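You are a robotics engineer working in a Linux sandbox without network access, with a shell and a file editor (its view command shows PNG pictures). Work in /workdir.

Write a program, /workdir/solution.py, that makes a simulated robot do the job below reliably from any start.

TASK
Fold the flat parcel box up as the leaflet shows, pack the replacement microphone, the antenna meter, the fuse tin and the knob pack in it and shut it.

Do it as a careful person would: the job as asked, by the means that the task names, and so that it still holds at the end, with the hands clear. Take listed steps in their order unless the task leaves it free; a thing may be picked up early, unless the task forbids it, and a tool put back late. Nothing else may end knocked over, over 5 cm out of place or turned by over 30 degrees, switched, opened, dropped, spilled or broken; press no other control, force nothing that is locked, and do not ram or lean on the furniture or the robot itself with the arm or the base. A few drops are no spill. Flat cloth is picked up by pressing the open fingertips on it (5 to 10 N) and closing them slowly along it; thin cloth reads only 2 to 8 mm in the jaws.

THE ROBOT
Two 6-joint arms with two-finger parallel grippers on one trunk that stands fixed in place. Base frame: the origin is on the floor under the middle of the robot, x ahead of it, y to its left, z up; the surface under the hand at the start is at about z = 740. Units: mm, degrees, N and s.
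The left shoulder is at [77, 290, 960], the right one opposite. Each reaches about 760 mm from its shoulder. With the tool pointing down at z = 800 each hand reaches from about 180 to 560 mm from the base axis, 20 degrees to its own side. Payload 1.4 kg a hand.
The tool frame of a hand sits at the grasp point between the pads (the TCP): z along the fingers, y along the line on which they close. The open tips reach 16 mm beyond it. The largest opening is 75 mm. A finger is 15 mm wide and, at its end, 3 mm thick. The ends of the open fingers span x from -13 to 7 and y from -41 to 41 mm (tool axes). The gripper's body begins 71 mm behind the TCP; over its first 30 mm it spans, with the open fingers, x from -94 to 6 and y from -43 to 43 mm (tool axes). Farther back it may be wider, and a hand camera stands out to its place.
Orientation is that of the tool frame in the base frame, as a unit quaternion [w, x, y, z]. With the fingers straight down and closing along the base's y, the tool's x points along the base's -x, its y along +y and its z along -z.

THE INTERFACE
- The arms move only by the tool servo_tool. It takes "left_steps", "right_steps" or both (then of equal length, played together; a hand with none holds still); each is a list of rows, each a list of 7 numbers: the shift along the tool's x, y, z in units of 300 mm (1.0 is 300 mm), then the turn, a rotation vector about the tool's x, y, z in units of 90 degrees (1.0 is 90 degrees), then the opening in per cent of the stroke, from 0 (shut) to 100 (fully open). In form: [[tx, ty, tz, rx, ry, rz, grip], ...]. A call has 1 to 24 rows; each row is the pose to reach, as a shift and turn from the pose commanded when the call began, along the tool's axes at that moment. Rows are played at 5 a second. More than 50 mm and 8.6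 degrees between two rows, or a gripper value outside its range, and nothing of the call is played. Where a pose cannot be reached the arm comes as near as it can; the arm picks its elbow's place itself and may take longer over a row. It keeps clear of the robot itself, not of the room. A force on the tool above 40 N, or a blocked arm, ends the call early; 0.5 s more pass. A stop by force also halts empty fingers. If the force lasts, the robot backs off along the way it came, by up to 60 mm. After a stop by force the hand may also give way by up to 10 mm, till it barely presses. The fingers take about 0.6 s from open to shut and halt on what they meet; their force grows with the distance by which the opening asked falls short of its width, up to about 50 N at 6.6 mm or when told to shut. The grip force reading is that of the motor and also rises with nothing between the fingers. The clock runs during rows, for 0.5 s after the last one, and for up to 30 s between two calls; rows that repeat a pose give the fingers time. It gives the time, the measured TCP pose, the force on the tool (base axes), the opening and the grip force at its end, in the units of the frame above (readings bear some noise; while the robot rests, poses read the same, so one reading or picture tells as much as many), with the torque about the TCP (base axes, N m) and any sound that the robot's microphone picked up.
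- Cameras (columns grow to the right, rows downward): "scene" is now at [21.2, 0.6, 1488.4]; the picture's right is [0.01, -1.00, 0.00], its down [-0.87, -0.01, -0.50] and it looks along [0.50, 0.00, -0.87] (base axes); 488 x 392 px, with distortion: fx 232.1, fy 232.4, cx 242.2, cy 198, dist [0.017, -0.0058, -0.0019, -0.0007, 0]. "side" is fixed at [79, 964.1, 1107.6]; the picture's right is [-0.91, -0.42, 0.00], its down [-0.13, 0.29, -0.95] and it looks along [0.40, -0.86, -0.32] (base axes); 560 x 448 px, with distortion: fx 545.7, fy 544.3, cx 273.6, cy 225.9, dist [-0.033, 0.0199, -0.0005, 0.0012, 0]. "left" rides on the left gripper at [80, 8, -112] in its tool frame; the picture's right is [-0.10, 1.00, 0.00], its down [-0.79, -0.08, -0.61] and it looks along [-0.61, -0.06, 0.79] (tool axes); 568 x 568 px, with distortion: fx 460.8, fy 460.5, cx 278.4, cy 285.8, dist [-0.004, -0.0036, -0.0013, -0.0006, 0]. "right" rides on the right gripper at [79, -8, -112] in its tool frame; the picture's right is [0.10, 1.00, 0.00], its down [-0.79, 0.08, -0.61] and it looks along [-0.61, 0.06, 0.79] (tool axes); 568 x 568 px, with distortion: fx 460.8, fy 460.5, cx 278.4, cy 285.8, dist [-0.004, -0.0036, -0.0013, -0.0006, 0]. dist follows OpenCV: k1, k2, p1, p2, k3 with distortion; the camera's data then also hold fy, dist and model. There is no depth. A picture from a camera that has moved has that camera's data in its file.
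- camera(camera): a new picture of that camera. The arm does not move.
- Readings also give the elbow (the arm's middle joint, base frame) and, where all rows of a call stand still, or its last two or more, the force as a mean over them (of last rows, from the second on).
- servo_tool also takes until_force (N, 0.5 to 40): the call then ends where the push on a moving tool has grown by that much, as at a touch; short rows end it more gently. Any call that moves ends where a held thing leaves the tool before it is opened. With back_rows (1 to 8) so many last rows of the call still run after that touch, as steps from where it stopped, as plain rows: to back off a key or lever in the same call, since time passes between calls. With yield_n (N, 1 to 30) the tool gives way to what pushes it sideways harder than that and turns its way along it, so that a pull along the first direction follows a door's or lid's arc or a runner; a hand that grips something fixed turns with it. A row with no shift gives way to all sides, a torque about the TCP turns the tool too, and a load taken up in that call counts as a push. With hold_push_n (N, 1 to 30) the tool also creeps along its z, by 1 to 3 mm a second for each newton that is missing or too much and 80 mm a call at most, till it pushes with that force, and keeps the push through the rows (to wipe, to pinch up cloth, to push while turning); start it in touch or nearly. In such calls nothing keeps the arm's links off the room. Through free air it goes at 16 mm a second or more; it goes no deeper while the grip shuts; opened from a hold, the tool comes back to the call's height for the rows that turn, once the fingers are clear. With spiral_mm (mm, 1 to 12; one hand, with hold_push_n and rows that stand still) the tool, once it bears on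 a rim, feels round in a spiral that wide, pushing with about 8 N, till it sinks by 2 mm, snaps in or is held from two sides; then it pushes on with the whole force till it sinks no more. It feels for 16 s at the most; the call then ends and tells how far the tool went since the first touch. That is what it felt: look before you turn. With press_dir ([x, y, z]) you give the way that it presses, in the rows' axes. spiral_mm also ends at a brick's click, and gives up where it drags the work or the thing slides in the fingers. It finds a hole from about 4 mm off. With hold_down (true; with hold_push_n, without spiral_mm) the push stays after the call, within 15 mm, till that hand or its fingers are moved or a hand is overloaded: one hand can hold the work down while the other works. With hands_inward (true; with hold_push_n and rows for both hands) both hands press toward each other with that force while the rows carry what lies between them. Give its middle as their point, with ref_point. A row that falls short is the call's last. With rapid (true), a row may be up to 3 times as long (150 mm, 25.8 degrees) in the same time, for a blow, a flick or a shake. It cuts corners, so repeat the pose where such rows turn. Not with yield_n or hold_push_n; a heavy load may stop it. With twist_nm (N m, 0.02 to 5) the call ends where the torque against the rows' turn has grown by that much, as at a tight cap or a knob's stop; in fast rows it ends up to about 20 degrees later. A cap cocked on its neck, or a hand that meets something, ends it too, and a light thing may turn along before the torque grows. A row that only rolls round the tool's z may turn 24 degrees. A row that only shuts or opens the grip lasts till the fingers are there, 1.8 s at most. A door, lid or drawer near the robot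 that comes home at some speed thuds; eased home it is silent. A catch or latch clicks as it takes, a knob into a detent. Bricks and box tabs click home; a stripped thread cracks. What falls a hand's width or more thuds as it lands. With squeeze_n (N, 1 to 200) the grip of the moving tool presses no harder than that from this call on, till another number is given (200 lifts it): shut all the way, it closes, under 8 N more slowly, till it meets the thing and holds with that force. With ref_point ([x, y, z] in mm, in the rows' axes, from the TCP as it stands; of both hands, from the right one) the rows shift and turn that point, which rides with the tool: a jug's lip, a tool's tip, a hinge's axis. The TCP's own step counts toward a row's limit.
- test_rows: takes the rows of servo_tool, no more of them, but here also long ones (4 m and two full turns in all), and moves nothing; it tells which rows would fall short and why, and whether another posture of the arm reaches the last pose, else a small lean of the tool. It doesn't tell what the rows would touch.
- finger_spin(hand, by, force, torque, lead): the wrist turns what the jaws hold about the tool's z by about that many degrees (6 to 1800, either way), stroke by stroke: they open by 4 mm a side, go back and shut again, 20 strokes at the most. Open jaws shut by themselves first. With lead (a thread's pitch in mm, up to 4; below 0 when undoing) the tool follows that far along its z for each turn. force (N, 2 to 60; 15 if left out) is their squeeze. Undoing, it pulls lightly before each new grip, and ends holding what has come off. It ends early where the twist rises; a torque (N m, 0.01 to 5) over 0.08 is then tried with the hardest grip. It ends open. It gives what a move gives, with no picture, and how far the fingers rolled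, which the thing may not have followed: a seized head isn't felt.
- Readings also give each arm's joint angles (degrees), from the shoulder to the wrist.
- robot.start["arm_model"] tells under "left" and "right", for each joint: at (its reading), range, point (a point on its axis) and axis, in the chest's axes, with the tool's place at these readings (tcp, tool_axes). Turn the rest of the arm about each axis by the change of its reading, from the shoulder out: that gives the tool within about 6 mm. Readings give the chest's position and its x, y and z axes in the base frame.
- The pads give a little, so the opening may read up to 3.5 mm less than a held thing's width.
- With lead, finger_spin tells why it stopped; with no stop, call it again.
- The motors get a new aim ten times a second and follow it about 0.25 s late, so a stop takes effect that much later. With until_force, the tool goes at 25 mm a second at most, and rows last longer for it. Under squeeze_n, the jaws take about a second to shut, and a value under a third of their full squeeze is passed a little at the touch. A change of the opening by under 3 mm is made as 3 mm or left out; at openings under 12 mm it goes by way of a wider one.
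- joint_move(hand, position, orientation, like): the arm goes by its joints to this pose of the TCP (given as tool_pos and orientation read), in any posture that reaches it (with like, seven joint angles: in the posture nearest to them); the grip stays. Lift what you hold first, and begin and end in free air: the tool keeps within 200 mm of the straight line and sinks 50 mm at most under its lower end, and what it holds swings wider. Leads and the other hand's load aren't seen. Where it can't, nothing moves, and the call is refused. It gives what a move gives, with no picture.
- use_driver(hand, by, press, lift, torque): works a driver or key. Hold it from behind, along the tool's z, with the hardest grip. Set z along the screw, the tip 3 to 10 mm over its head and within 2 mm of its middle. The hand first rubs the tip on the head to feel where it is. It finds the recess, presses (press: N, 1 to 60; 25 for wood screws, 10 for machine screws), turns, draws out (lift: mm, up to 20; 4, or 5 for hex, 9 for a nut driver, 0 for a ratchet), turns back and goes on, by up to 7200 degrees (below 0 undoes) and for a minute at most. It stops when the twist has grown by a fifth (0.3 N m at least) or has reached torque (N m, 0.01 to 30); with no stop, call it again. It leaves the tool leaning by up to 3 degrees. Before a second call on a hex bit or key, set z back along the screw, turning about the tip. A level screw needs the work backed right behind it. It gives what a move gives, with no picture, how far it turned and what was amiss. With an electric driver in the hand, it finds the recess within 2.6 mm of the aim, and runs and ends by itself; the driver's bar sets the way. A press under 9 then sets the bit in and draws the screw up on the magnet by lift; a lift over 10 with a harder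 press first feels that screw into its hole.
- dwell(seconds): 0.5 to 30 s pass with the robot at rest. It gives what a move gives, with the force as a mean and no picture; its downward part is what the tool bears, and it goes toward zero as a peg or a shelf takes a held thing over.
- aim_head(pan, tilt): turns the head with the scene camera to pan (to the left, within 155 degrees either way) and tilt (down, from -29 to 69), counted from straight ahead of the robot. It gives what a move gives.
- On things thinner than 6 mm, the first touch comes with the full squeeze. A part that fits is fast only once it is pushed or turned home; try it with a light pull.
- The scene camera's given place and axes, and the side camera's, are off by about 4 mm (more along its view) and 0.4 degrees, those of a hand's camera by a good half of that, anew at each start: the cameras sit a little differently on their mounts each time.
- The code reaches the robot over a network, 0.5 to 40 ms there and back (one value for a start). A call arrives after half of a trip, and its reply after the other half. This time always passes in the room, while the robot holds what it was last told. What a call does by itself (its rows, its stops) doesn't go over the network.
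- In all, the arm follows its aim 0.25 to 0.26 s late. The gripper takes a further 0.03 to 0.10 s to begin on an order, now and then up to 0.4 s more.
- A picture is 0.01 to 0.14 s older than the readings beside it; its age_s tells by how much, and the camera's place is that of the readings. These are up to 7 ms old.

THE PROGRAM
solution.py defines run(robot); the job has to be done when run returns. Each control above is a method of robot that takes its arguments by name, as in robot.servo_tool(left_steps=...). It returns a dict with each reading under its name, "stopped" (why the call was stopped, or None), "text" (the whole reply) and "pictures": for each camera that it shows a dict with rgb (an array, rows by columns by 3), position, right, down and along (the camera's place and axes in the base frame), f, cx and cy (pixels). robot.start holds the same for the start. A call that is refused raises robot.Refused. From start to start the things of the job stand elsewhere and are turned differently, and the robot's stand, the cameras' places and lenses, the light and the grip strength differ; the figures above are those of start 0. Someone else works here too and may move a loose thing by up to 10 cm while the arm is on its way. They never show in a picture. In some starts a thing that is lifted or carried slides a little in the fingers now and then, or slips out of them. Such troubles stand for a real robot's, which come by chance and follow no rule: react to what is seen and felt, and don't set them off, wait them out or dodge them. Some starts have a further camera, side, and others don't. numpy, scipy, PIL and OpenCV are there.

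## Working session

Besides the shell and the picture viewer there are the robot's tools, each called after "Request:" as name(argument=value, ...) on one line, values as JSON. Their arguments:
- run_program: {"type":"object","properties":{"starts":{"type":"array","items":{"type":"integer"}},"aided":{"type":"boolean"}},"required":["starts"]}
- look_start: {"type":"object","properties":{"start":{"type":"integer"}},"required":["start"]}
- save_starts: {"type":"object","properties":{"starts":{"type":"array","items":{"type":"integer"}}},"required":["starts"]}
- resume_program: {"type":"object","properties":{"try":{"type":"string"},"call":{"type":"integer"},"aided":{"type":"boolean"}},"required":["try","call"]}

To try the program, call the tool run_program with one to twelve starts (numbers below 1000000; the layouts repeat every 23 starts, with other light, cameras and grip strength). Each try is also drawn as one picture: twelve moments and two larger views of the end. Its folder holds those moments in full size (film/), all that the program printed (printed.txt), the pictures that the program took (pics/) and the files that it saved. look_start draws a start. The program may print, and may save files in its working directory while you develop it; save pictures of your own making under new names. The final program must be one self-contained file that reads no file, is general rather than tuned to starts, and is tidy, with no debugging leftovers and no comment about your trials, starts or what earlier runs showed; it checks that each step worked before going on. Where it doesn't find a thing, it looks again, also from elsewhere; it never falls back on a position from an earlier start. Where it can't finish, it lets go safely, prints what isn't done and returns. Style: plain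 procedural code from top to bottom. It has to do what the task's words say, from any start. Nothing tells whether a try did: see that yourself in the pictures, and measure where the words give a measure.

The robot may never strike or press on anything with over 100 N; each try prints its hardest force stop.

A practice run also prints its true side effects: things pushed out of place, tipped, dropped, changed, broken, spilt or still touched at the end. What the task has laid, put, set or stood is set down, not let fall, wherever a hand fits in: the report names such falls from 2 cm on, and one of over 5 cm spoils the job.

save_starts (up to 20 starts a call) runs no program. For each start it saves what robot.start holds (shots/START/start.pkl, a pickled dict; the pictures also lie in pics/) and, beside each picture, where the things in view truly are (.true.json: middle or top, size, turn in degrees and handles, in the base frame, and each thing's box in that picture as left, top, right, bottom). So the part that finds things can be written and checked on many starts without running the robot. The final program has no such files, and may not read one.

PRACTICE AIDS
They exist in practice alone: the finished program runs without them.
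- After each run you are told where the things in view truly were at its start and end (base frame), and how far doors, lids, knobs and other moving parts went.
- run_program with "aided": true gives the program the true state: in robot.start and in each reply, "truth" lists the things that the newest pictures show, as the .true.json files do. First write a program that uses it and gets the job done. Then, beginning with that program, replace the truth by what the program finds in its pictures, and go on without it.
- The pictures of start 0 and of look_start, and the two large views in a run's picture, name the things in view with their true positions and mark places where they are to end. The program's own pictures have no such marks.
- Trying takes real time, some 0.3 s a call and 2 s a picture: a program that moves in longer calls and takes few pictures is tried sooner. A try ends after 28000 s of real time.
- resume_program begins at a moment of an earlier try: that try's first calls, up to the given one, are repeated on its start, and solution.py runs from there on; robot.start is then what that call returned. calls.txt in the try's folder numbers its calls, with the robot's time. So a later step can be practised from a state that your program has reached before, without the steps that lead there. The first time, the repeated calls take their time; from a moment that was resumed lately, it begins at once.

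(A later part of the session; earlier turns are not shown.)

Request:
run_program(starts=[6,9,12,19,21,7,2], aided=true)

```text
start 6: the program ran to its end; ended at 193 s after 144 calls; force stops 0; side effects: none; picture: runs/042_start6/film.png
truly, at the start (base frame, mm): flat parcel box middle [345.0, 142.0, 741.0], turned 35.0 degrees; replacement microphone middle [289.0, -78.0, 752.0], turned -84.0 degrees; flat parcel box inside top [344.0, 143.0, 743.0], turned 35.0 degrees; antenna meter middle [350.0, -187.0, 751.0], turned 59.0 degrees; fuse tin middle [517.0, -87.0, 749.0], turned 25.0 degrees; knob pack middle [634.0, -25.0, 750.0], turned -70.0 degrees; flat parcel box left front ear middle [302.0, -17.0, 741.0], turned to -0.0 degrees (shut 90.0, open 0.0); flat parcel box left side middle [241.0, 68.0, 741.0], turned to 0.0 degrees (shut 90.0, open 0.0); flat parcel box back wall middle [281.0, 231.0, 741.0], turned to -0.0 degrees (shut 90.0, open 0.0); flat parcel box left back ear middle [180.0, 155.0, 741.0], turned to 0.0 degrees (shut 90.0, open 0.0); flat parcel box front wall middle [408.0, 52.0, 741.0], turned to -0.0 degrees (shut 90.0, open 0.0); flat parcel box inner wall middle [447.0, -3.0, 741.0], turned to -0.0 degrees (shut 90.0, open 0.0); flat parcel box wall top middle [428.0, 24.0, 741.0], turned to -0.0 degrees (shut 90.0, open 0.0); flat parcel box right side middle [449.0, 215.0, 741.0], turned to -0.0 degrees (shut 90.0, open 0.0); flat parcel box right back ear middle [388.0, 301.0, 741.0], turned to 0.0 degrees (shut 90.0, open 0.0); flat parcel box lid middle [221.0, 317.0, 741.0], turned to 0.0 degrees (shut 90.0, open 0.0)
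truly, at the end (base frame, mm): flat parcel box middle [345.0, 142.0, 741.0], turned 35.0 degrees; replacement microphone middle [289.0, -78.0, 752.0], turned -84.0 degrees; flat parcel box inside top [344.0, 143.0, 743.0], turned 35.0 degrees; antenna meter middle [350.0, -187.0, 751.0], turned 59.0 degrees; fuse tin middle [517.0, -87.0, 749.0], turned 25.0 degrees; knob pack middle [634.0, -25.0, 750.0], turned -70.0 degrees; flat parcel box right lid wing middle [313.0, 386.0, 741.0], turned to 0.0 degrees (shut 90.0, open 0.0); flat parcel box lid flap middle [164.0, 398.0, 741.0], turned to 0.0 degrees (shut 90.0, open 0.0); flat parcel box lid middle [221.0, 317.0, 741.0], turned to 0.0 degrees (shut 90.0, open 0.0); flat parcel box right back ear middle [388.0, 301.0, 741.0], turned to 0.0 degrees (shut 90.0, open 0.0); flat parcel box back wall middle [281.0, 231.0, 741.0], turned to -0.0 degrees (shut 90.0, open 0.0); flat parcel box right side middle [449.0, 215.0, 741.0], turned to -0.0 degrees (shut 90.0, open 0.0); flat parcel box left back ear middle [180.0, 155.0, 741.0], turned to 0.0 degrees (shut 90.0, open 0.0); flat parcel box left side middle [241.0, 68.0, 741.0], turned to 0.0 degrees (shut 90.0, open 0.0)
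truly, parts that move: flat parcel box left front ear turns from 90 (shut) to 0 (open) degrees: -0 at the start, -0 to -0 on the way, -0 at the end; flat parcel box left side turns from 90 (shut) to 0 (open) degrees: 0 at the start, 0 to 0 on the way, 0 at the end; flat parcel box back wall turns from 90 (shut) to 0 (open) degrees: -0 at the start, -0 to -0 on the way, -0 at the end; flat parcel box left back ear turns from 90 (shut) to 0 (open) degrees: 0 at the start, 0 to 0 on the way, 0 at the end; flat parcel box front wall turns from 90 (shut) to 0 (open) degrees: -0 at the start, -0 to -0 on the way, -0 at the end; flat parcel box inner wall turns from 90 (shut) to 0 (open) degrees: -0 at the start, -0 to -0 on the way, -0 at the end; flat parcel box wall top turns from 90 (shut) to 0 (open) degrees: -0 at the start, -0 to -0 on the way, -0 at the end; flat parcel box right side turns from 90 (shut) to 0 (open) degrees: -0 at the start, -0 to -0 on the way, -0 at the end
FAILED in get_ready: GiveUp('the arms could not be calibrated') t 193.3 calls 144

start 9: the program ran to its end; ended at 808 s after 525 calls; force stops 0; side effects: none; picture: runs/042_start9/film.png
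truly, at the start (base frame, mm): flat parcel box middle [395.0, 96.0, 741.0], turned 1.0 degrees; replacement microphone middle [210.0, -207.0, 752.0], turned -85.0 degrees; flat parcel box inside top [395.0, 98.0, 743.0], turned 1.0 degrees; antenna meter middle [361.0, -182.0, 751.0], turned -97.0 degrees; fuse tin middle [390.0, -312.0, 749.0], turned -36.0 degrees; knob pack middle [468.0, -173.0, 750.0], turned 159.0 degrees; flat parcel box left front ear middle [270.0, -12.0, 741.0], turned to -0.0 degrees (shut 90.0, open 0.0); flat parcel box left side middle [268.0, 93.0, 741.0], turned to 0.0 degrees (shut 90.0, open 0.0); flat parcel box front wall middle [398.0, -14.0, 741.0], turned to -0.0 degrees (shut 90.0, open 0.0); flat parcel box wall top middle [398.0, -48.0, 741.0], turned to -0.0 degrees (shut 90.0, open 0.0); flat parcel box left back ear middle [265.0, 198.0, 741.0], turned to 0.0 degrees (shut 90.0, open 0.0); flat parcel box inner wall middle [399.0, -81.0, 741.0], turned to -0.0 degrees (shut 90.0, open 0.0); flat parcel box back wall middle [392.0, 206.0, 741.0], turned to -0.0 degrees (shut 90.0, open 0.0); flat parcel box right front ear middle [524.0, -6.0, 741.0], turned to -0.0 degrees (shut 90.0, open 0.0); flat parcel box right side middle [522.0, 99.0, 741.0], turned to -0.0 degrees (shut 90.0, open 0.0); flat parcel box left lid wing middle [275.0, 311.0, 741.0], turned to 0.0 degrees (shut 90.0, open 0.0)
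truly, at the end (base frame, mm): flat parcel box middle [394.0, 177.0, 742.0], turned 0.0 degrees; replacement microphone middle [210.0, -207.0, 752.0], turned -85.0 degrees; flat parcel box inside top [394.0, 178.0, 743.0], turned 0.0 degrees; antenna meter middle [361.0, -182.0, 751.0], turned -97.0 degrees; fuse tin middle [390.0, -312.0, 749.0], turned -36.0 degrees; knob pack middle [468.0, -173.0, 750.0], turned 159.0 degrees; flat parcel box inner wall middle [394.0, 38.0, 789.0], turned to 65.9 degrees (shut 90.0, open 0.0); flat parcel box front wall middle [394.0, 68.0, 749.0], turned to 13.3 degrees (shut 90.0, open 0.0); flat parcel box left front ear middle [325.0, 100.0, 774.0], turned to 87.6 degrees (shut 90.0, open 0.0); flat parcel box wall top middle [394.0, 35.0, 757.0], turned to 21.2 degrees (shut 90.0, open 0.0); flat parcel box right front ear middle [463.0, 99.0, 774.0], turned to 87.6 degrees (shut 90.0, open 0.0); flat parcel box left side middle [296.0, 177.0, 772.0], turned to 85.7 degrees (shut 90.0, open 0.0); flat parcel box right side middle [493.0, 176.0, 772.0], turned to 86.7 degrees (shut 90.0, open 0.0); flat parcel box left back ear middle [325.0, 254.0, 774.0], turned to 87.2 degrees (shut 90.0, open 0.0); flat parcel box right back ear middle [464.0, 253.0, 774.0], turned to 87.5 degrees (shut 90.0, open 0.0); flat parcel box back wall middle [395.0, 287.0, 742.0], turned to -0.2 degrees (shut 90.0, open 0.0)
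truly, parts that move: flat parcel box left front ear turns from 90 (shut) to 0 (open) degrees: -0 at the start, -15.4 to 151.6 on the way, 87.6 at the end; flat parcel box left side turns from 90 (shut) to 0 (open) degrees: 0 at the start, 0 to 143.5 on the way, 85.7 at the end; flat parcel box front wall turns from 90 (shut) to 0 (open) degrees: -0 at the start, -1.3 to 90.5 on the way, 13.3 at the end; flat parcel box wall top turns from 90 (shut) to 0 (open) degrees: -0 at the start, -1.5 to 56.4 on the way, 21.2 at the end; flat parcel box left back ear turns from 90 (shut) to 0 (open) degrees: 0 at the start, -15.9 to 151.3 on the way, 87.2 at the end; flat parcel box inner wall turns from 90 (shut) to 0 (open) degrees: -0 at the start, -0.1 to 126.4 on the way, 65.9 at the end; flat parcel box back wall turns from 90 (shut) to 0 (open) degrees: -0 at the start, -1.8 to 0.3 on the way, -0.2 at the end; flat parcel box right front ear turns from 90 (shut) to 0 (open) degrees: -0 at the start, -20.5 to 151.4 on the way, 87.6 at the end
FAILED in fold_front: GiveUp('the tabs of the front wall did not click home') t 808.0 calls 525

start 12: the program ran to its end; ended at 113 s after 77 calls; force stops 0; side effects: none; picture: runs/042_start12/film.png
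truly, at the start (base frame, mm): flat parcel box middle [361.0, 144.0, 741.0], turned 7.0 degrees; replacement microphone middle [268.0, -166.0, 752.0], turned -169.0 degrees; flat parcel box inside top [361.0, 146.0, 743.0], turned 7.0 degrees; antenna meter middle [364.0, -201.0, 751.0], turned 177.0 degrees; fuse tin middle [603.0, -184.0, 749.0], turned 133.0 degrees; knob pack middle [491.0, -189.0, 750.0], turned 86.0 degrees; flat parcel box front wall middle [376.0, 35.0, 741.0], turned to -0.0 degrees (shut 90.0, open 0.0); flat parcel box left side middle [235.0, 128.0, 741.0], turned to 0.0 degrees (shut 90.0, open 0.0); flat parcel box left front ear middle [249.0, 24.0, 741.0], turned to -0.0 degrees (shut 90.0, open 0.0); flat parcel box wall top middle [380.0, 2.0, 741.0], turned to -0.0 degrees (shut 90.0, open 0.0); flat parcel box inner wall middle [384.0, -31.0, 741.0], turned to -0.0 degrees (shut 90.0, open 0.0); flat parcel box back wall middle [347.0, 253.0, 741.0], turned to -0.0 degrees (shut 90.0, open 0.0); flat parcel box left back ear middle [222.0, 232.0, 741.0], turned to 0.0 degrees (shut 90.0, open 0.0); flat parcel box right side middle [488.0, 161.0, 741.0], turned to -0.0 degrees (shut 90.0, open 0.0); flat parcel box right front ear middle [501.0, 57.0, 741.0], turned to -0.0 degrees (shut 90.0, open 0.0); flat parcel box right back ear middle [474.0, 265.0, 741.0], turned to 0.0 degrees (shut 90.0, open 0.0)
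truly, at the end (base frame, mm): flat parcel box middle [361.0, 144.0, 741.0], turned 7.0 degrees; replacement microphone middle [268.0, -166.0, 752.0], turned -169.0 degrees; flat parcel box inside top [361.0, 146.0, 743.0], turned 7.0 degrees; antenna meter middle [364.0, -201.0, 751.0], turned 177.0 degrees; fuse tin middle [603.0, -184.0, 749.0], turned 133.0 degrees; knob pack middle [491.0, -189.0, 750.0], turned 86.0 degrees; flat parcel box front wall middle [376.0, 35.0, 741.0], turned to -0.0 degrees (shut 90.0, open 0.0); flat parcel box left front ear middle [249.0, 24.0, 741.0], turned to -0.0 degrees (shut 90.0, open 0.0); flat parcel box left side middle [235.0, 128.0, 741.0], turned to 0.0 degrees (shut 90.0, open 0.0); flat parcel box wall top middle [380.0, 2.0, 741.0], turned to -0.0 degrees (shut 90.0, open 0.0); flat parcel box inner wall middle [384.0, -31.0, 741.0], turned to -0.0 degrees (shut 90.0, open 0.0); flat parcel box back wall middle [347.0, 253.0, 741.0], turned to -0.0 degrees (shut 90.0, open 0.0); flat parcel box left back ear middle [222.0, 232.0, 741.0], turned to 0.0 degrees (shut 90.0, open 0.0); flat parcel box lid flap middle [321.0, 456.0, 741.0], turned to -0.0 degrees (shut 90.0, open 0.0); flat parcel box right front ear middle [501.0, 57.0, 741.0], turned to -0.0 degrees (shut 90.0, open 0.0); flat parcel box right side middle [488.0, 161.0, 741.0], turned to -0.0 degrees (shut 90.0, open 0.0)
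truly, parts that move: flat parcel box front wall turns from 90 (shut) to 0 (open) degrees: -0 at the start, -0 to -0 on the way, -0 at the end; flat parcel box left side turns from 90 (shut) to 0 (open) degrees: 0 at the start, 0 to 0 on the way, 0 at the end; flat parcel box left front ear turns from 90 (shut) to 0 (open) degrees: -0 at the start, -0 to -0 on the way, -0 at the end; flat parcel box wall top turns from 90 (shut) to 0 (open) degrees: -0 at the start, -0 to -0 on the way, -0 at the end; flat parcel box inner wall turns from 90 (shut) to 0 (open) degrees: -0 at the start, -0 to -0 on the way, -0 at the end; flat parcel box back wall turns from 90 (shut) to 0 (open) degrees: -0 at the start, -0 to -0 on the way, -0 at the end; flat parcel box left back ear turns from 90 (shut) to 0 (open) degrees: 0 at the start, 0 to 0 on the way, 0 at the end; flat parcel box right side turns from 90 (shut) to 0 (open) degrees: -0 at the start, -0 to -0 on the way, -0 at the end
FAILED in clear_table: GiveUp('the antenna meter was not found') t 112.1 calls 77

start 19: the program ran to its end; ended at 106 s after 72 calls; force stops 0; side effects: none; picture: runs/042_start19/film.png
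truly, at the start (base frame, mm): flat parcel box middle [337.0, 122.0, 741.0], turned -5.0 degrees; replacement microphone middle [326.0, -179.0, 752.0], turned 104.0 degrees; flat parcel box inside top [337.0, 124.0, 743.0], turned -5.0 degrees; antenna meter middle [265.0, -308.0, 751.0], turned -165.0 degrees; fuse tin middle [443.0, -199.0, 749.0], turned 58.0 degrees; knob pack middle [375.0, -291.0, 750.0], turned 132.0 degrees; flat parcel box left front ear middle [202.0, 27.0, 741.0], turned to -0.0 degrees (shut 90.0, open 0.0); flat parcel box front wall middle [328.0, 13.0, 741.0], turned to -0.0 degrees (shut 90.0, open 0.0); flat parcel box wall top middle [325.0, -21.0, 741.0], turned to -0.0 degrees (shut 90.0, open 0.0); flat parcel box left side middle [210.0, 132.0, 741.0], turned to 0.0 degrees (shut 90.0, open 0.0); flat parcel box inner wall middle [322.0, -54.0, 741.0], turned to -0.0 degrees (shut 90.0, open 0.0); flat parcel box left back ear middle [218.0, 237.0, 741.0], turned to 0.0 degrees (shut 90.0, open 0.0); flat parcel box right front ear middle [455.0, 7.0, 741.0], turned to -0.0 degrees (shut 90.0, open 0.0); flat parcel box back wall middle [345.0, 232.0, 741.0], turned to -0.0 degrees (shut 90.0, open 0.0); flat parcel box right side middle [463.0, 112.0, 741.0], turned to -0.0 degrees (shut 90.0, open 0.0); flat parcel box right back ear middle [472.0, 217.0, 741.0], turned to 0.0 degrees (shut 90.0, open 0.0)
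truly, at the end (base frame, mm): flat parcel box middle [337.0, 122.0, 741.0], turned -5.0 degrees; replacement microphone middle [326.0, -179.0, 752.0], turned 104.0 degrees; flat parcel box inside top [337.0, 124.0, 743.0], turned -5.0 degrees; antenna meter middle [265.0, -308.0, 751.0], turned -165.0 degrees; fuse tin middle [443.0, -199.0, 749.0], turned 58.0 degrees; knob pack middle [375.0, -291.0, 750.0], turned 132.0 degrees; flat parcel box front wall middle [328.0, 13.0, 741.0], turned to -0.0 degrees (shut 90.0, open 0.0); flat parcel box wall top middle [325.0, -21.0, 741.0], turned to -0.0 degrees (shut 90.0, open 0.0); flat parcel box left front ear middle [202.0, 27.0, 741.0], turned to -0.0 degrees (shut 90.0, open 0.0); flat parcel box left side middle [210.0, 132.0, 741.0], turned to 0.0 degrees (shut 90.0, open 0.0); flat parcel box inner wall middle [322.0, -54.0, 741.0], turned to -0.0 degrees (shut 90.0, open 0.0); flat parcel box right front ear middle [455.0, 7.0, 741.0], turned to -0.0 degrees (shut 90.0, open 0.0); flat parcel box back wall middle [345.0, 232.0, 741.0], turned to -0.0 degrees (shut 90.0, open 0.0); flat parcel box right side middle [463.0, 112.0, 741.0], turned to -0.0 degrees (shut 90.0, open 0.0); flat parcel box left back ear middle [218.0, 237.0, 741.0], turned to 0.0 degrees (shut 90.0, open 0.0); flat parcel box lid flap middle [362.0, 435.0, 741.0], turned to -0.0 degrees (shut 90.0, open 0.0)
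truly, parts that move: flat parcel box left front ear turns from 90 (shut) to 0 (open) degrees: -0 at the start, -0 to -0 on the way, -0 at the end; flat parcel box front wall turns from 90 (shut) to 0 (open) degrees: -0 at the start, -0 to -0 on the way, -0 at the end; flat parcel box wall top turns from 90 (shut) to 0 (open) degrees: -0 at the start, -0 to -0 on the way, -0 at the end; flat parcel box left side turns from 90 (shut) to 0 (open) degrees: 0 at the start, 0 to 0 on the way, 0 at the end; flat parcel box inner wall turns from 90 (shut) to 0 (open) degrees: -0 at the start, -0 to -0 on the way, -0 at the end; flat parcel box left back ear turns from 90 (shut) to 0 (open) degrees: 0 at the start, 0 to 0 on the way, 0 at the end; flat parcel box right front ear turns from 90 (shut) to 0 (open) degrees: -0 at the start, -0 to -0 on the way, -0 at the end; flat parcel box back wall turns from 90 (shut) to 0 (open) degrees: -0 at the start, -0 to -0 on the way, -0 at the end
FAILED in clear_table: GiveUp('the antenna meter was not found') t 105.5 calls 72

start 21: the program ran to its end; ended at 1046 s after 701 calls; force stops 1, the hardest at 42 N; side effects: none; picture: runs/042_start21/film.png
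truly, at the start (base frame, mm): flat parcel box middle [363.0, 289.0, 741.0], turned 24.0 degrees; replacement microphone middle [476.0, -76.0, 752.0], turned -19.0 degrees; flat parcel box inside top [363.0, 290.0, 743.0], turned 24.0 degrees; antenna meter middle [313.0, -100.0, 751.0], turned -84.0 degrees; fuse tin middle [411.0, 14.0, 749.0], turned -178.0 degrees; knob pack middle [494.0, -179.0, 750.0], turned -142.0 degrees; flat parcel box front wall middle [409.0, 189.0, 741.0], turned to -0.0 degrees (shut 90.0, open 0.0); flat parcel box left front ear middle [291.0, 141.0, 741.0], turned to -0.0 degrees (shut 90.0, open 0.0); flat parcel box wall top middle [423.0, 158.0, 741.0], turned to -0.0 degrees (shut 90.0, open 0.0); flat parcel box left side middle [248.0, 236.0, 741.0], turned to 0.0 degrees (shut 90.0, open 0.0); flat parcel box inner wall middle [437.0, 128.0, 741.0], turned to -0.0 degrees (shut 90.0, open 0.0); flat parcel box left back ear middle [204.0, 332.0, 741.0], turned to 0.0 degrees (shut 90.0, open 0.0); flat parcel box right front ear middle [522.0, 246.0, 741.0], turned to -0.0 degrees (shut 90.0, open 0.0); flat parcel box back wall middle [318.0, 389.0, 741.0], turned to -0.0 degrees (shut 90.0, open 0.0); flat parcel box right side middle [479.0, 341.0, 741.0], turned to -0.0 degrees (shut 90.0, open 0.0); flat parcel box right back ear middle [435.0, 437.0, 741.0], turned to 0.0 degrees (shut 90.0, open 0.0)
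truly, at the end (base frame, mm): flat parcel box middle [393.0, 159.0, 741.0], turned 2.0 degrees; replacement microphone middle [452.0, -97.0, 752.0], turned -59.0 degrees; flat parcel box inside top [392.0, 161.0, 743.0], turned 2.0 degrees; antenna meter middle [313.0, -100.0, 751.0], turned -84.0 degrees; fuse tin middle [364.0, -166.0, 749.0], turned 92.0 degrees; knob pack middle [494.0, -179.0, 750.0], turned -142.0 degrees; flat parcel box inner wall middle [397.0, 56.0, 810.0], turned to 72.5 degrees (shut 90.0, open 0.0); flat parcel box wall top middle [397.0, 34.0, 787.0], turned to 22.9 degrees (shut 90.0, open 0.0); flat parcel box front wall middle [397.0, 58.0, 763.0], turned to 43.6 degrees (shut 90.0, open 0.0); flat parcel box left front ear middle [326.0, 79.0, 774.0], turned to 86.8 degrees (shut 90.0, open 0.0); flat parcel box right front ear middle [465.0, 85.0, 774.0], turned to 87.5 degrees (shut 90.0, open 0.0); flat parcel box left side middle [294.0, 155.0, 772.0], turned to 86.0 degrees (shut 90.0, open 0.0); flat parcel box right side middle [491.0, 163.0, 772.0], turned to 86.2 degrees (shut 90.0, open 0.0); flat parcel box left back ear middle [320.0, 234.0, 774.0], turned to 86.3 degrees (shut 90.0, open 0.0); flat parcel box right back ear middle [459.0, 239.0, 774.0], turned to 86.9 degrees (shut 90.0, open 0.0); flat parcel box back wall middle [388.0, 269.0, 743.0], turned to 3.1 degrees (shut 90.0, open 0.0)
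truly, parts that move: flat parcel box front wall turns from 90 (shut) to 0 (open) degrees: -0 at the start, -0.9 to 93.3 on the way, 43.6 at the end; flat parcel box left front ear turns from 90 (shut) to 0 (open) degrees: -0 at the start, -16.8 to 150.2 on the way, 86.8 at the end; flat parcel box wall top turns from 90 (shut) to 0 (open) degrees: -0 at the start, -5.5 to 51.5 on the way, 22.9 at the end; flat parcel box left side turns from 90 (shut) to 0 (open) degrees: 0 at the start, 0 to 143.9 on the way, 86 at the end; flat parcel box inner wall turns from 90 (shut) to 0 (open) degrees: -0 at the start, -19.3 to 124.6 on the way, 72.5 at the end; flat parcel box left back ear turns from 90 (shut) to 0 (open) degrees: 0 at the start, -17 to 150.7 on the way, 86.3 at the end; flat parcel box right front ear turns from 90 (shut) to 0 (open) degrees: -0 at the start, -18 to 151.4 on the way, 87.5 at the end; flat parcel box back wall turns from 90 (shut) to 0 (open) degrees: -0 at the start, -1.6 to 23.2 on the way, 3.1 at the end
FAILED in fold_front: GiveUp('the tabs of the front wall did not click home') t 1046.1 calls 701

start 7: the program ran to its end; ended at 782 s after 516 calls; force stops 0; side effects: none; picture: runs/042_start7/film.png
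truly, at the start (base frame, mm): flat parcel box middle [440.0, 136.0, 741.0], turned 7.0 degrees; replacement microphone middle [419.0, -250.0, 752.0], turned -96.0 degrees; flat parcel box inside top [440.0, 138.0, 743.0], turned 7.0 degrees; antenna meter middle [541.0, -155.0, 751.0], turned 112.0 degrees; fuse tin middle [448.0, -146.0, 749.0], turned 87.0 degrees; knob pack middle [325.0, -83.0, 750.0], turned -172.0 degrees; flat parcel box left side middle [314.0, 121.0, 741.0], turned to 0.0 degrees (shut 90.0, open 0.0); flat parcel box left front ear middle [326.0, 17.0, 741.0], turned to -0.0 degrees (shut 90.0, open 0.0); flat parcel box left back ear middle [302.0, 226.0, 741.0], turned to 0.0 degrees (shut 90.0, open 0.0); flat parcel box inner wall middle [461.0, -40.0, 741.0], turned to -0.0 degrees (shut 90.0, open 0.0); flat parcel box front wall middle [453.0, 27.0, 741.0], turned to -0.0 degrees (shut 90.0, open 0.0); flat parcel box back wall middle [427.0, 245.0, 741.0], turned to -0.0 degrees (shut 90.0, open 0.0); flat parcel box wall top middle [457.0, -7.0, 741.0], turned to -0.0 degrees (shut 90.0, open 0.0); flat parcel box left lid wing middle [300.0, 339.0, 741.0], turned to 0.0 degrees (shut 90.0, open 0.0); flat parcel box right side middle [566.0, 151.0, 741.0], turned to -0.0 degrees (shut 90.0, open 0.0); flat parcel box lid middle [415.0, 349.0, 741.0], turned to 0.0 degrees (shut 90.0, open 0.0)
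truly, at the end (base frame, mm): flat parcel box middle [399.0, 173.0, 742.0], turned 0.0 degrees; replacement microphone middle [419.0, -250.0, 752.0], turned -96.0 degrees; flat parcel box inside top [399.0, 175.0, 743.0], turned 0.0 degrees; antenna meter middle [541.0, -155.0, 751.0], turned 112.0 degrees; fuse tin middle [448.0, -146.0, 749.0], turned 87.0 degrees; knob pack middle [347.0, -122.0, 750.0], turned 89.0 degrees; flat parcel box wall top middle [400.0, 97.0, 804.0], turned to 69.9 degrees (shut 90.0, open 0.0); flat parcel box inner wall middle [400.0, 101.0, 775.0], turned to 107.5 degrees (shut 90.0, open 0.0); flat parcel box front wall middle [400.0, 94.0, 772.0], turned to 89.8 degrees (shut 90.0, open 0.0); flat parcel box left front ear middle [332.0, 97.0, 773.0], turned to 89.6 degrees (shut 90.0, open 0.0); flat parcel box right front ear middle [467.0, 97.0, 773.0], turned to 89.6 degrees (shut 90.0, open 0.0); flat parcel box left side middle [302.0, 173.0, 772.0], turned to 88.7 degrees (shut 90.0, open 0.0); flat parcel box right side middle [497.0, 173.0, 772.0], turned to 88.7 degrees (shut 90.0, open 0.0); flat parcel box left back ear middle [332.0, 250.0, 773.0], turned to 87.5 degrees (shut 90.0, open 0.0); flat parcel box right back ear middle [467.0, 250.0, 773.0], turned to 87.4 degrees (shut 90.0, open 0.0); flat parcel box left lid wing middle [284.0, 390.0, 742.0], turned to 0.1 degrees (shut 90.0, open 0.0)
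truly, parts that move: flat parcel box left side turns from 90 (shut) to 0 (open) degrees: 0 at the start, 0 to 144 on the way, 88.7 at the end; flat parcel box left front ear turns from 90 (shut) to 0 (open) degrees: -0 at the start, -17.1 to 151.4 on the way, 89.6 at the end; flat parcel box left back ear turns from 90 (shut) to 0 (open) degrees: 0 at the start, -17.3 to 151.4 on the way, 87.5 at the end; flat parcel box inner wall turns from 90 (shut) to 0 (open) degrees: -0 at the start, -0 to 110.4 on the way, 107.5 at the end; flat parcel box front wall turns from 90 (shut) to 0 (open) degrees: -0 at the start, -1.5 to 90.6 on the way, 89.8 at the end; flat parcel box back wall turns from 90 (shut) to 0 (open) degrees: -0 at the start, -1.5 to 0.7 on the way, -0.1 at the end; flat parcel box wall top turns from 90 (shut) to 0 (open) degrees: -0 at the start, -0.2 to 96.3 on the way, 69.9 at the end; flat parcel box left lid wing turns from 90 (shut) to 0 (open) degrees: 0 at the start, 0 to 0.1 on the way, 0.1 at the end
FAILED in fold_front: GiveUp('the tabs of the front wall did not click home') t 781.5 calls 516

start 2: the program ran to its end; ended at 8 s after 9 calls; force stops 0; side effects: none; picture: runs/042_start2/film.png
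truly, at the start (base frame, mm): flat parcel box middle [496.0, 167.0, 741.0], turned 7.0 degrees; replacement microphone middle [370.0, -126.0, 752.0], turned 67.0 degrees; flat parcel box inside top [496.0, 169.0, 743.0], turned 7.0 degrees; antenna meter middle [444.0, -260.0, 751.0], turned -22.0 degrees; fuse tin middle [599.0, -144.0, 749.0], turned 44.0 degrees; knob pack middle [346.0, -238.0, 750.0], turned 154.0 degrees; flat parcel box left front ear middle [382.0, 48.0, 741.0], turned to -0.0 degrees (shut 90.0, open 0.0); flat parcel box left side middle [370.0, 152.0, 741.0], turned to 0.0 degrees (shut 90.0, open 0.0); flat parcel box left back ear middle [357.0, 257.0, 741.0], turned to 0.0 degrees (shut 90.0, open 0.0); flat parcel box front wall middle [509.0, 58.0, 741.0], turned to -0.0 degrees (shut 90.0, open 0.0); flat parcel box wall top middle [513.0, 25.0, 741.0], turned to -0.0 degrees (shut 90.0, open 0.0); flat parcel box inner wall middle [517.0, -8.0, 741.0], turned to -0.0 degrees (shut 90.0, open 0.0); flat parcel box back wall middle [483.0, 276.0, 741.0], turned to -0.0 degrees (shut 90.0, open 0.0); flat parcel box left lid wing middle [356.0, 370.0, 741.0], turned to 0.0 degrees (shut 90.0, open 0.0); flat parcel box lid middle [470.0, 380.0, 741.0], turned to 0.0 degrees (shut 90.0, open 0.0); flat parcel box right front ear middle [635.0, 78.0, 741.0], turned to -0.0 degrees (shut 90.0, open 0.0)
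truly, at the end (base frame, mm): flat parcel box middle [496.0, 167.0, 741.0], turned 7.0 degrees; replacement microphone middle [370.0, -126.0, 752.0], turned 67.0 degrees; flat parcel box inside top [496.0, 169.0, 743.0], turned 7.0 degrees; antenna meter middle [444.0, -260.0, 751.0], turned -22.0 degrees; fuse tin middle [599.0, -144.0, 749.0], turned 44.0 degrees; knob pack middle [346.0, -238.0, 750.0], turned 154.0 degrees; flat parcel box left lid wing middle [356.0, 370.0, 741.0], turned to 0.0 degrees (shut 90.0, open 0.0); flat parcel box lid flap middle [459.0, 479.0, 741.0], turned to -0.0 degrees (shut 90.0, open 0.0); flat parcel box lid middle [470.0, 380.0, 741.0], turned to 0.0 degrees (shut 90.0, open 0.0); flat parcel box left back ear middle [357.0, 257.0, 741.0], turned to 0.0 degrees (shut 90.0, open 0.0); flat parcel box back wall middle [483.0, 276.0, 741.0], turned to -0.0 degrees (shut 90.0, open 0.0); flat parcel box left side middle [370.0, 152.0, 741.0], turned to 0.0 degrees (shut 90.0, open 0.0); flat parcel box right lid wing middle [584.0, 397.0, 741.0], turned to 0.0 degrees (shut 90.0, open 0.0); flat parcel box right back ear middle [609.0, 287.0, 741.0], turned to 0.0 degrees (shut 90.0, open 0.0)
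truly, parts that move: flat parcel box left front ear turns from 90 (shut) to 0 (open) degrees: -0 at the start, -0 to -0 on the way, -0 at the end; flat parcel box left side turns from 90 (shut) to 0 (open) degrees: 0 at the start, 0 to 0 on the way, 0 at the end; flat parcel box left back ear turns from 90 (shut) to 0 (open) degrees: 0 at the start, 0 to 0 on the way, 0 at the end; flat parcel box front wall turns from 90 (shut) to 0 (open) degrees: -0 at the start, -0 to -0 on the way, -0 at the end; flat parcel box wall top turns from 90 (shut) to 0 (open) degrees: -0 at the start, -0 to -0 on the way, -0 at the end; flat parcel box inner wall turns from 90 (shut) to 0 (open) degrees: -0 at the start, -0 to -0 on the way, -0 at the end; flat parcel box back wall turns from 90 (shut) to 0 (open) degrees: -0 at the start, -0 to -0 on the way, -0 at the end; flat parcel box left lid wing turns from 90 (shut) to 0 (open) degrees: 0 at the start, 0 to 0 on the way, 0 at the end
FAILED in get_ready: GiveUp('the flat box and its leaflet were not found') t 7.7 calls 9
```

```bash
cd /workdir && ls && wc -l src/*.py && cat mk.sh lg.sh && ls runs | tail -12
```

```text
__pycache__
arm.py
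cal1.py
cal2.py
cal3.py
cal_views.pkl
ck
dall.sh
dev
dry.py
ds.py
ed.py
fit7.pkl
geo.py
lg.sh
lib.py
mk.sh
mont.py
off.py
old
pics
runs
shots
solution.py
src
start0
t1.py
t10.py
t11.py
t12.py
t13.py
t14.py
t15.py
t16.py
t17.py
t18.py
t19.py
t2.py
t20.py
t21.py
t22.py
t23.py
t24.py
t25.py
t26.py
t27.py
t28.py
t29.py
t3.py
t30.py
t31.py
t4.py
t5.py
t6.py
t7.py
t8.py
t9.py
tab.py
v
   102 src/a_kin.py
   220 src/b_move.py
   290 src/c_see.py
   232 src/cc_track.py
   161 src/cd_things.py
   275 src/d_survey.py
   113 src/dbg.py
   373 src/e_fold.py
   182 src/f_lid.py
   228 src/g_items.py
    35 src/z_run.py
  2211 total
#!/bin/bash
cd /workdir; cat src/a_kin.py src/b_move.py src/c_see.py src/cc_track.py src/cd_things.py $(ls src/[d-z]_*.py) src/dbg.py "$@" > solution.py; python -m py_compile solution.py
#!/bin/bash
# lg.sh run start [from-pattern] : compact log
sed -n "/${3:-.}/,\$p" /workdir/runs/$1_start$2/log.txt | sed -E 's/\[ +/[/g; s/ +/ /g; s/\. /  /g; s/ +/ /g; s/ r \[[^]]*\] f/ f/; s/ f \[-?0 -?0 -?0\.?\]//; s/\(the readings.*//' | grep -v '^ *File\|^ *[~^]*$' | cut -c1-${W:-170}
040_start11
040_start13
040_start14
040_start7
041_start11
042_start12
042_start19
042_start2
042_start21
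042_start6
042_start7
042_start9
```

```bash
cd /workdir && cat src/a_kin.py src/b_move.py
```

```text
"""Fold the flat parcel box, pack the four things in it and shut it."""
import re

import cv2
import numpy as np
from scipy.ndimage import gaussian_filter, gaussian_filter1d, map_coordinates
from scipy.optimize import least_squares
from scipy.spatial import cKDTree
from scipy.spatial.transform import Rotation

# ---------------------------------------------------------------- geometry

X, Y, Z = np.eye(3)
DOWN = np.diag([-1., 1., -1.])
SIDE = {'left': 1, 'right': -1}
LIMITS = np.array([[-148, 173], [-88, 118], [24, 175], [-88, 88], [2, 178], [-118, 118]], float)
STIFFNESS = np.array([80., 80, 80, 10, 10, 10])      # N m per radian
FRICTION = np.array([.47, 1.3, .85, .8, .8, .8])     # degrees by which a joint trails its aim
BACKLASH = np.array([.17, 0, 0, .05, .1, .16])
TIP = np.array([.5, 0, 16])                          # middle of the finger ends, tool frame
HULL = np.array([[x, y * s, z] for s in (-1, 1) for x, y, z in
                 [(0, 41, 16), (-94, 62, -52), (7, 62, -52), (98, 26, -100), (-94, 43, -110)]], float)
TABLE = 740.


def unit(v):
    return np.asarray(v, float) / np.linalg.norm(v)


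def turn(vector):
    """Rotation matrix of a rotation vector in degrees."""
    return cv2.Rodrigues(np.radians(np.asarray(vector, float)))[0]


def rot(axis, degrees):
    return turn(unit(axis) * degrees)


def turn_of(R):
    return np.degrees(Rotation.from_matrix(R).as_rotvec())


def frame(z, x):
    """Tool axes with the fingers along z and the camera's side toward x."""
    z = unit(z)
    x = unit(x - z * np.dot(x, z))
    return np.array([x, np.cross(z, x), z]).T


def forward(hand, q):
    """TCP, tool axes, joint places and joint axes at the joint angles q."""
    s = SIDE[hand]
    R = rot(Z, -s * q[0])
    p1 = np.array([60., 300 * s, 960])
    p2 = p1 + R[:, 0] * 20
    axes = [-s * Z, R[:, 1], R[:, 1], R[:, 1]]
    R = R @ rot(Y, q[1])
    p3 = p2 + R[:, 2] * 264
    R = R @ rot(Y, q[2] - 90)
    p4 = p3 + R @ [245, 0, 60]
    R = R @ rot(Y, q[3] - 90)
    p5 = p4 - R[:, 2] * 74
    axes.append(s * R[:, 0])
    R = R @ rot(X, s * (q[4] - 90))
    axes.append(s * R[:, 2])
    R = R @ rot(Z, s * q[5])
    return p5 + R @ [-44, 0, -166.3], R @ DOWN, np.array([p1, p2, p3, p4, p5, p5]), np.array(axes)


def inverse(hand, p, R):
    """Joint angles for a tool pose, and the room left to the nearest limit (below 0: out of reach)."""
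    s = SIDE[hand]
    wrist = p - 44 * R[:, 0] - 166.3 * R[:, 2] - [60, 300 * s, 960]
    azimuth = np.degrees(np.arctan2(wrist[1], wrist[0]))
    M = rot(Z, -azimuth) @ R @ DOWN
    lean = np.degrees(np.arcsin(np.clip(-M[1, 2], -1, 1)))
    pitch = np.degrees(np.arctan2(M[0, 2], M[2, 2]))
    M = rot(X, -lean) @ rot(Y, -pitch) @ M
    r = np.hypot(wrist[0], wrist[1]) - 20 + 74 * np.sin(np.radians(pitch))
    z = wrist[2] + 74 * np.cos(np.radians(pitch))
    span, fore = np.hypot(r, z), np.hypot(245, 60)
    bend = np.arccos(np.clip((span ** 2 - 264 ** 2 - fore ** 2) / (2 * 264 * fore), -1, 1))
    q2 = np.degrees(np.arctan2(r, z) - np.arctan2(fore * np.sin(bend), 264 + fore * np.cos(bend)))
    q3 = np.degrees(bend + np.arctan2(60, 245))
    q = np.array([-s * azimuth, q2, q3, pitch + 180 - q2 - q3, 90 + s * lean,
                  s * np.degrees(np.arctan2(M[1, 0], M[0, 0]))])
    return q, min((q - LIMITS[:, 0]).min(), (LIMITS[:, 1] - q).min(), (260 + fore - span) / 2 - 3)


def balls(hand, q, gap):
    """The arm as a set of balls: their middles and radii."""
    p, R, places, axes = forward(hand, q)
    tool = lambda *point: p + R @ point
    rods = [(places[1], places[2], 45, 6), (places[2], places[2], 60, 1), (places[2], places[3], 40, 7),
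            (places[3], places[4], 38, 3), (places[4], places[4] + axes[4] * SIDE[hand] * 62, 36, 3),
            (tool(-44, 0, -90), tool(-44, 0, -170), 32, 4), (tool(0, 0, -125), tool(82, 0, -118), 22, 4)]
    rods += [(tool(x, -27, -87), tool(x, 27, -87), 21, 3) for x in (-10, -44, -78)]
    for s in (-1, 1):
        rods += [(tool(0, s * gap / 2, 8), tool(-30, s * (gap / 2 + 4), -32), 13, 4),
                 (tool(-8, s * (gap / 2 + 9), -54), tool(-78, s * (gap / 2 + 9), -60), 17, 4)]
    return (np.vstack([np.linspace(a, b, n) for a, b, radius, n in rods]),
            np.concatenate([[radius] * n for a, b, radius, n in rods]))

# ---------------------------------------------------------------- moving

S = {}       # the robot, its newest readings and what is known of the room
ARM = {}     # for each hand: its calibration and what it was last told


class GiveUp(Exception):
    pass


def call(name, **arguments):
    reply = getattr(S['robot'], name)(**arguments)
    S['read'] = {**S['read'], **reply}
    S['clicks'] += str(reply.get('heard')).count('click')
    return reply


def motors(hand):
    return np.delete(np.array(S['read'][hand + '_joint angles'], float), 2)


def joints(hand):
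    return motors(hand) - BACKLASH * np.clip((ARM[hand]['told'] - motors(hand)) / .2, -1, 1)


def opening(hand):
    return S['read'][hand + '_opening']


def true_pose(hand, q):
    p, R = forward(hand, q + ARM[hand]['offset'])[:2]
    return p + ARM[hand]['shift'], R


def solve(hand, p, R):
    """Joint readings at which the tool truly has this pose, and the room to the limits."""
    q, room = inverse(hand, p - ARM[hand]['shift'], R)
    q = q - ARM[hand]['offset']
    return q, min(room + 3, (q - LIMITS[:, 0]).min(), (LIMITS[:, 1] - q).min())


def nearest(hand, p, R, point):
    """Joint readings that bring a tool point to p, with the tool turned as nearly to R as the joints allow."""
    q, room = solve(hand, p - R @ point, R)
    if room > 2:
        return q

    def errors(q):
        at, axes = true_pose(hand, q)
        return np.r_[at + axes @ point - p, turn_of(axes @ R.T) / 4]

    offset = ARM[hand]['offset']
    low, high = LIMITS[:, 0] + np.maximum(2, -1 - offset), LIMITS[:, 1] - np.maximum(2, offset - 1)
    fit = least_squares(errors, np.clip(q, low + .1, high - .1), bounds=(low, high))
    S['eased'] = max(S.get('eased', 0), 4 * np.abs(fit.fun).max())
    if np.abs(fit.fun).max() > 4:
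        raise GiveUp('a pose is out of the %s arm\'s reach' % hand)
    return fit.x


def where(hand, point=TIP):
    p, R = true_pose(hand, joints(hand))
    return p + R @ point


def arm_gap(readings, gaps):
    """The room between the two arms at these joint readings and openings."""
    (a, r), (b, s) = (balls(hand, readings[hand] + ARM[hand]['offset'], gaps[hand]) for hand in SIDE)
    apart = a[:, None] - b + ARM['left']['shift'] - ARM['right']['shift']
    return (np.linalg.norm(apart, axis=2) - r[:, None] - s).min()


def yielding(hand, q, force, point):
    """By how many degrees the soft joints must be overdriven to push with this force at a tool point."""
    p, R, places, axes = forward(hand, q)
    return np.degrees((np.cross(p + R @ point - places, force) * axes).sum(1) / 1000 / STIFFNESS)


def take_over(hand):
    """Start planning from where the arm stands."""
    q = motors(hand)
    ARM[hand].update(q=q, told=q, way=np.zeros(6), push=np.zeros(6), force=np.zeros(3))


def begin(robot):
    S.update(robot=robot, read=dict(robot.start), clicks=0, items={}, fold={name: 0. for name in PANELS if name != 'base'})
    for hand in SIDE:
        ARM[hand] = dict(offset=np.zeros(6), shift=np.zeros(3), mount=np.zeros(6), grip=100.,
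                         lead=FRICTION.copy(), sag=np.zeros(6))
        take_over(hand)


def aim(hand, q, push, grip):
    """One row: the joint aims that bring the arm to q against its friction."""
    arm = ARM[hand]
    arm['way'] = np.clip(arm['way'] + (q + push - arm['q'] - arm['push']) / .15, -1, 1)
    arm.update(q=q, push=push)
    told = q + arm['lead'] * arm['way'] + arm['sag'] + push
    return np.clip(told, LIMITS[:, 0] + .7, LIMITS[:, 1] - .7), grip, q


def plan(hand, stops, point=TIP, step=35., angle=7., gap=None, force=(0, 0, 0), rest=0, rows=1):
    """Rows that carry a tool point in straight lines through stops, each a place and tool axes."""
    arm = ARM[hand]
    p0, R0 = true_pose(hand, arm['q'])
    p0, push0, poses = p0 + R0 @ point, arm['push'], []
    for p, R in stops:
        p, R = p0 if p is None else p, R0 if R is None else R
        spin = turn_of(R0.T @ R)
        n = int(np.ceil(max(np.linalg.norm(p - p0) / step, np.linalg.norm(spin) / angle, rows)))
        poses += [(p0 + (p - p0) * i / n, R0 @ turn(spin * i / n)) for i in range(1, n + 1)]
        p0, R0 = p, R
    path = [nearest(hand, p, R, point) for p, R in poses]
    grip = arm['grip'] if gap is None else gap / .75
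    aims, arm['force'] = [], np.array(force, float)
    for i, q in enumerate(path):
        share = min(1., (i + 1) / min(len(path), max(rows, 3)))
        push = push0 * (1 - share) + yielding(hand, q, arm['force'], point) * share
        aims.append(aim(hand, q, push, grip))
    return aims + aims[-1:] * rest


def reached(hand, aims, remark):
    """The joint aims that are in force after one of these rows fell short."""
    row, short, angle = map(float, re.search(r'\(row (\d+).*?by ([\d.]+) mm and ([\d.]+)', remark).groups())
    a, b = aims[int(row) - 1:int(row) + 1]
    (p0, R0), (p1, R1) = forward(hand, a)[:2], forward(hand, b)[:2]
    length = np.linalg.norm(p1 - p0) + 3 * np.linalg.norm(turn_of(R0.T @ R1))
    return b + (a - b) * min(1., (short + 3 * angle) / max(length, 1e-6))


def play(plans, **options):
    """Play the rows of one hand or of both. Tells whether all of them ran."""
    queue = {hand: [] for hand in plans}
    last = {hand: ARM[hand]['told'] for hand in plans}
    for i in range(max(map(len, plans.values()))):
        rows = {hand: plans[hand][min(i, len(plans[hand]) - 1)] for hand in plans}
        room = arm_gap({hand: rows[hand][2] if hand in rows else ARM[hand]['q'] for hand in SIDE},
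                       {hand: max(rows[hand][1] * .75 if hand in rows else 0, opening(hand)) for hand in SIDE})
        S['room'] = min(S.get('room', 999), room)
        if room < 0:
            for hand in plans:
                ARM[hand]['q'] = motors(hand)
            raise GiveUp('the arms would touch')
        pairs = [(forward(hand, last[hand]), forward(hand, rows[hand][0])) for hand in plans]
        n = int(max(max(np.linalg.norm(b[0] - a[0]) / 44, np.linalg.norm(turn_of(a[1].T @ b[1])) / 7.8)
                    for a, b in pairs)) + 1
        for hand, (q, grip, _) in rows.items():
            queue[hand] += [(last[hand] + (q - last[hand]) * j / n, grip) for j in range(1, n + 1)]
            last[hand] = q
    for first in range(0, max(map(len, queue.values())), 20):
        steps, aims = {}, {hand: [ARM[hand]['told']] for hand in plans}
        for hand in plans:
            p0, R0 = forward(hand, ARM[hand]['told'])[:2]
            steps[hand + '_steps'] = []
            for q, grip in queue[hand][first:first + 20]:
                p, R = forward(hand, q)[:2]
                row = [*R0.T @ (p - p0) / 300, *turn_of(R0.T @ R) / 90, np.clip(grip, 0, 100)]
                steps[hand + '_steps'].append([float(value) for value in row])
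                ARM[hand].update(told=q, grip=grip)
                aims[hand].append(q)
        reply = call('servo_tool', **steps, **options)
        short = {key.split()[0]: remark for key, remark in reply.items() if 'out of reach' in key}
        if reply['stopped'] or short:
            for hand in plans:
                take_over(hand)
                if hand in short and not reply['stopped']:
                    ARM[hand]['told'] = reached(hand, aims[hand], short[hand])
            for hand in set(SIDE) - set(plans) if reply['stopped'] else []:
                arm = ARM[hand]
                arm['told'] = motors(hand)
                if arm['force'].any():
                    move(hand, (None, None), force=arm['force'], rows=3)
            return False
    return True


def move(hand, *stops, squeeze=None, **how):
    return play({hand: plan(hand, stops, **how)}, **({'squeeze_n': squeeze} if squeeze else {}))


def steer(hand, stop, point=TIP, most=6., **how):
    """A short move against a springy load: what the arm falls short by raises the push of the next one."""
    arm = ARM[hand]
    move(hand, stop, point=point, force=arm['force'], **how)
    p, R = true_pose(hand, arm['q'])
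    miss = p + R @ point - where(hand, point)
    p, R, places, axes = forward(hand, arm['q'])
    levers = np.cross(axes, p + R @ point - places)
    give = levers.T @ (levers / STIFFNESS[:, None]) / 1000
    force = arm['force'] + .7 * np.linalg.solve(give + np.eye(3) * .7, miss)
    arm['force'] = force * min(1., most / max(np.linalg.norm(force), 1e-9))
    return miss


def sweep_joints(hand, goal, gap=None):
    """Rows that go to these joint readings by the joints."""
    arm = ARM[hand]
    grip, arm['force'] = arm['grip'] if gap is None else gap / .75, np.zeros(3)
    path = np.linspace(arm['q'], goal, int(np.abs(goal - arm['q']).max() / 7) + 2)
    return [aim(hand, q, np.zeros(6), grip) for q in path[1:]]


def settle(hand, point=TIP, within=1.):
    """In free air, learn the joints' friction and sag till the arm stands where it should."""
    arm = ARM[hand]
    play({hand: [aim(hand, arm['q'], arm['push'], arm['grip'])]})
    for _ in range(4):
        p, R = true_pose(hand, arm['q'])
        miss = arm['q'] - joints(hand)
        if np.linalg.norm(p + R @ point - where(hand, point)) < within and np.abs(miss).max() < .45:
            break
        off = np.abs(miss) > [.09, .09, .09, .17, .17, .25]
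        lesson = np.clip(miss, -.6, .6) * (np.abs(arm['way']) > .9) * off
        arm['lead'] = np.clip(arm['lead'] + lesson * arm['way'] / 2, .6 * FRICTION, 1.5 * FRICTION)
        arm['sag'] = np.clip(arm['sag'] + lesson / 2, -1.2, 1.2)
        arm['way'] = np.where(off, np.sign(miss), arm['way'])
        play({hand: [aim(hand, arm['q'], arm['push'], arm['grip'])] * 2})
```

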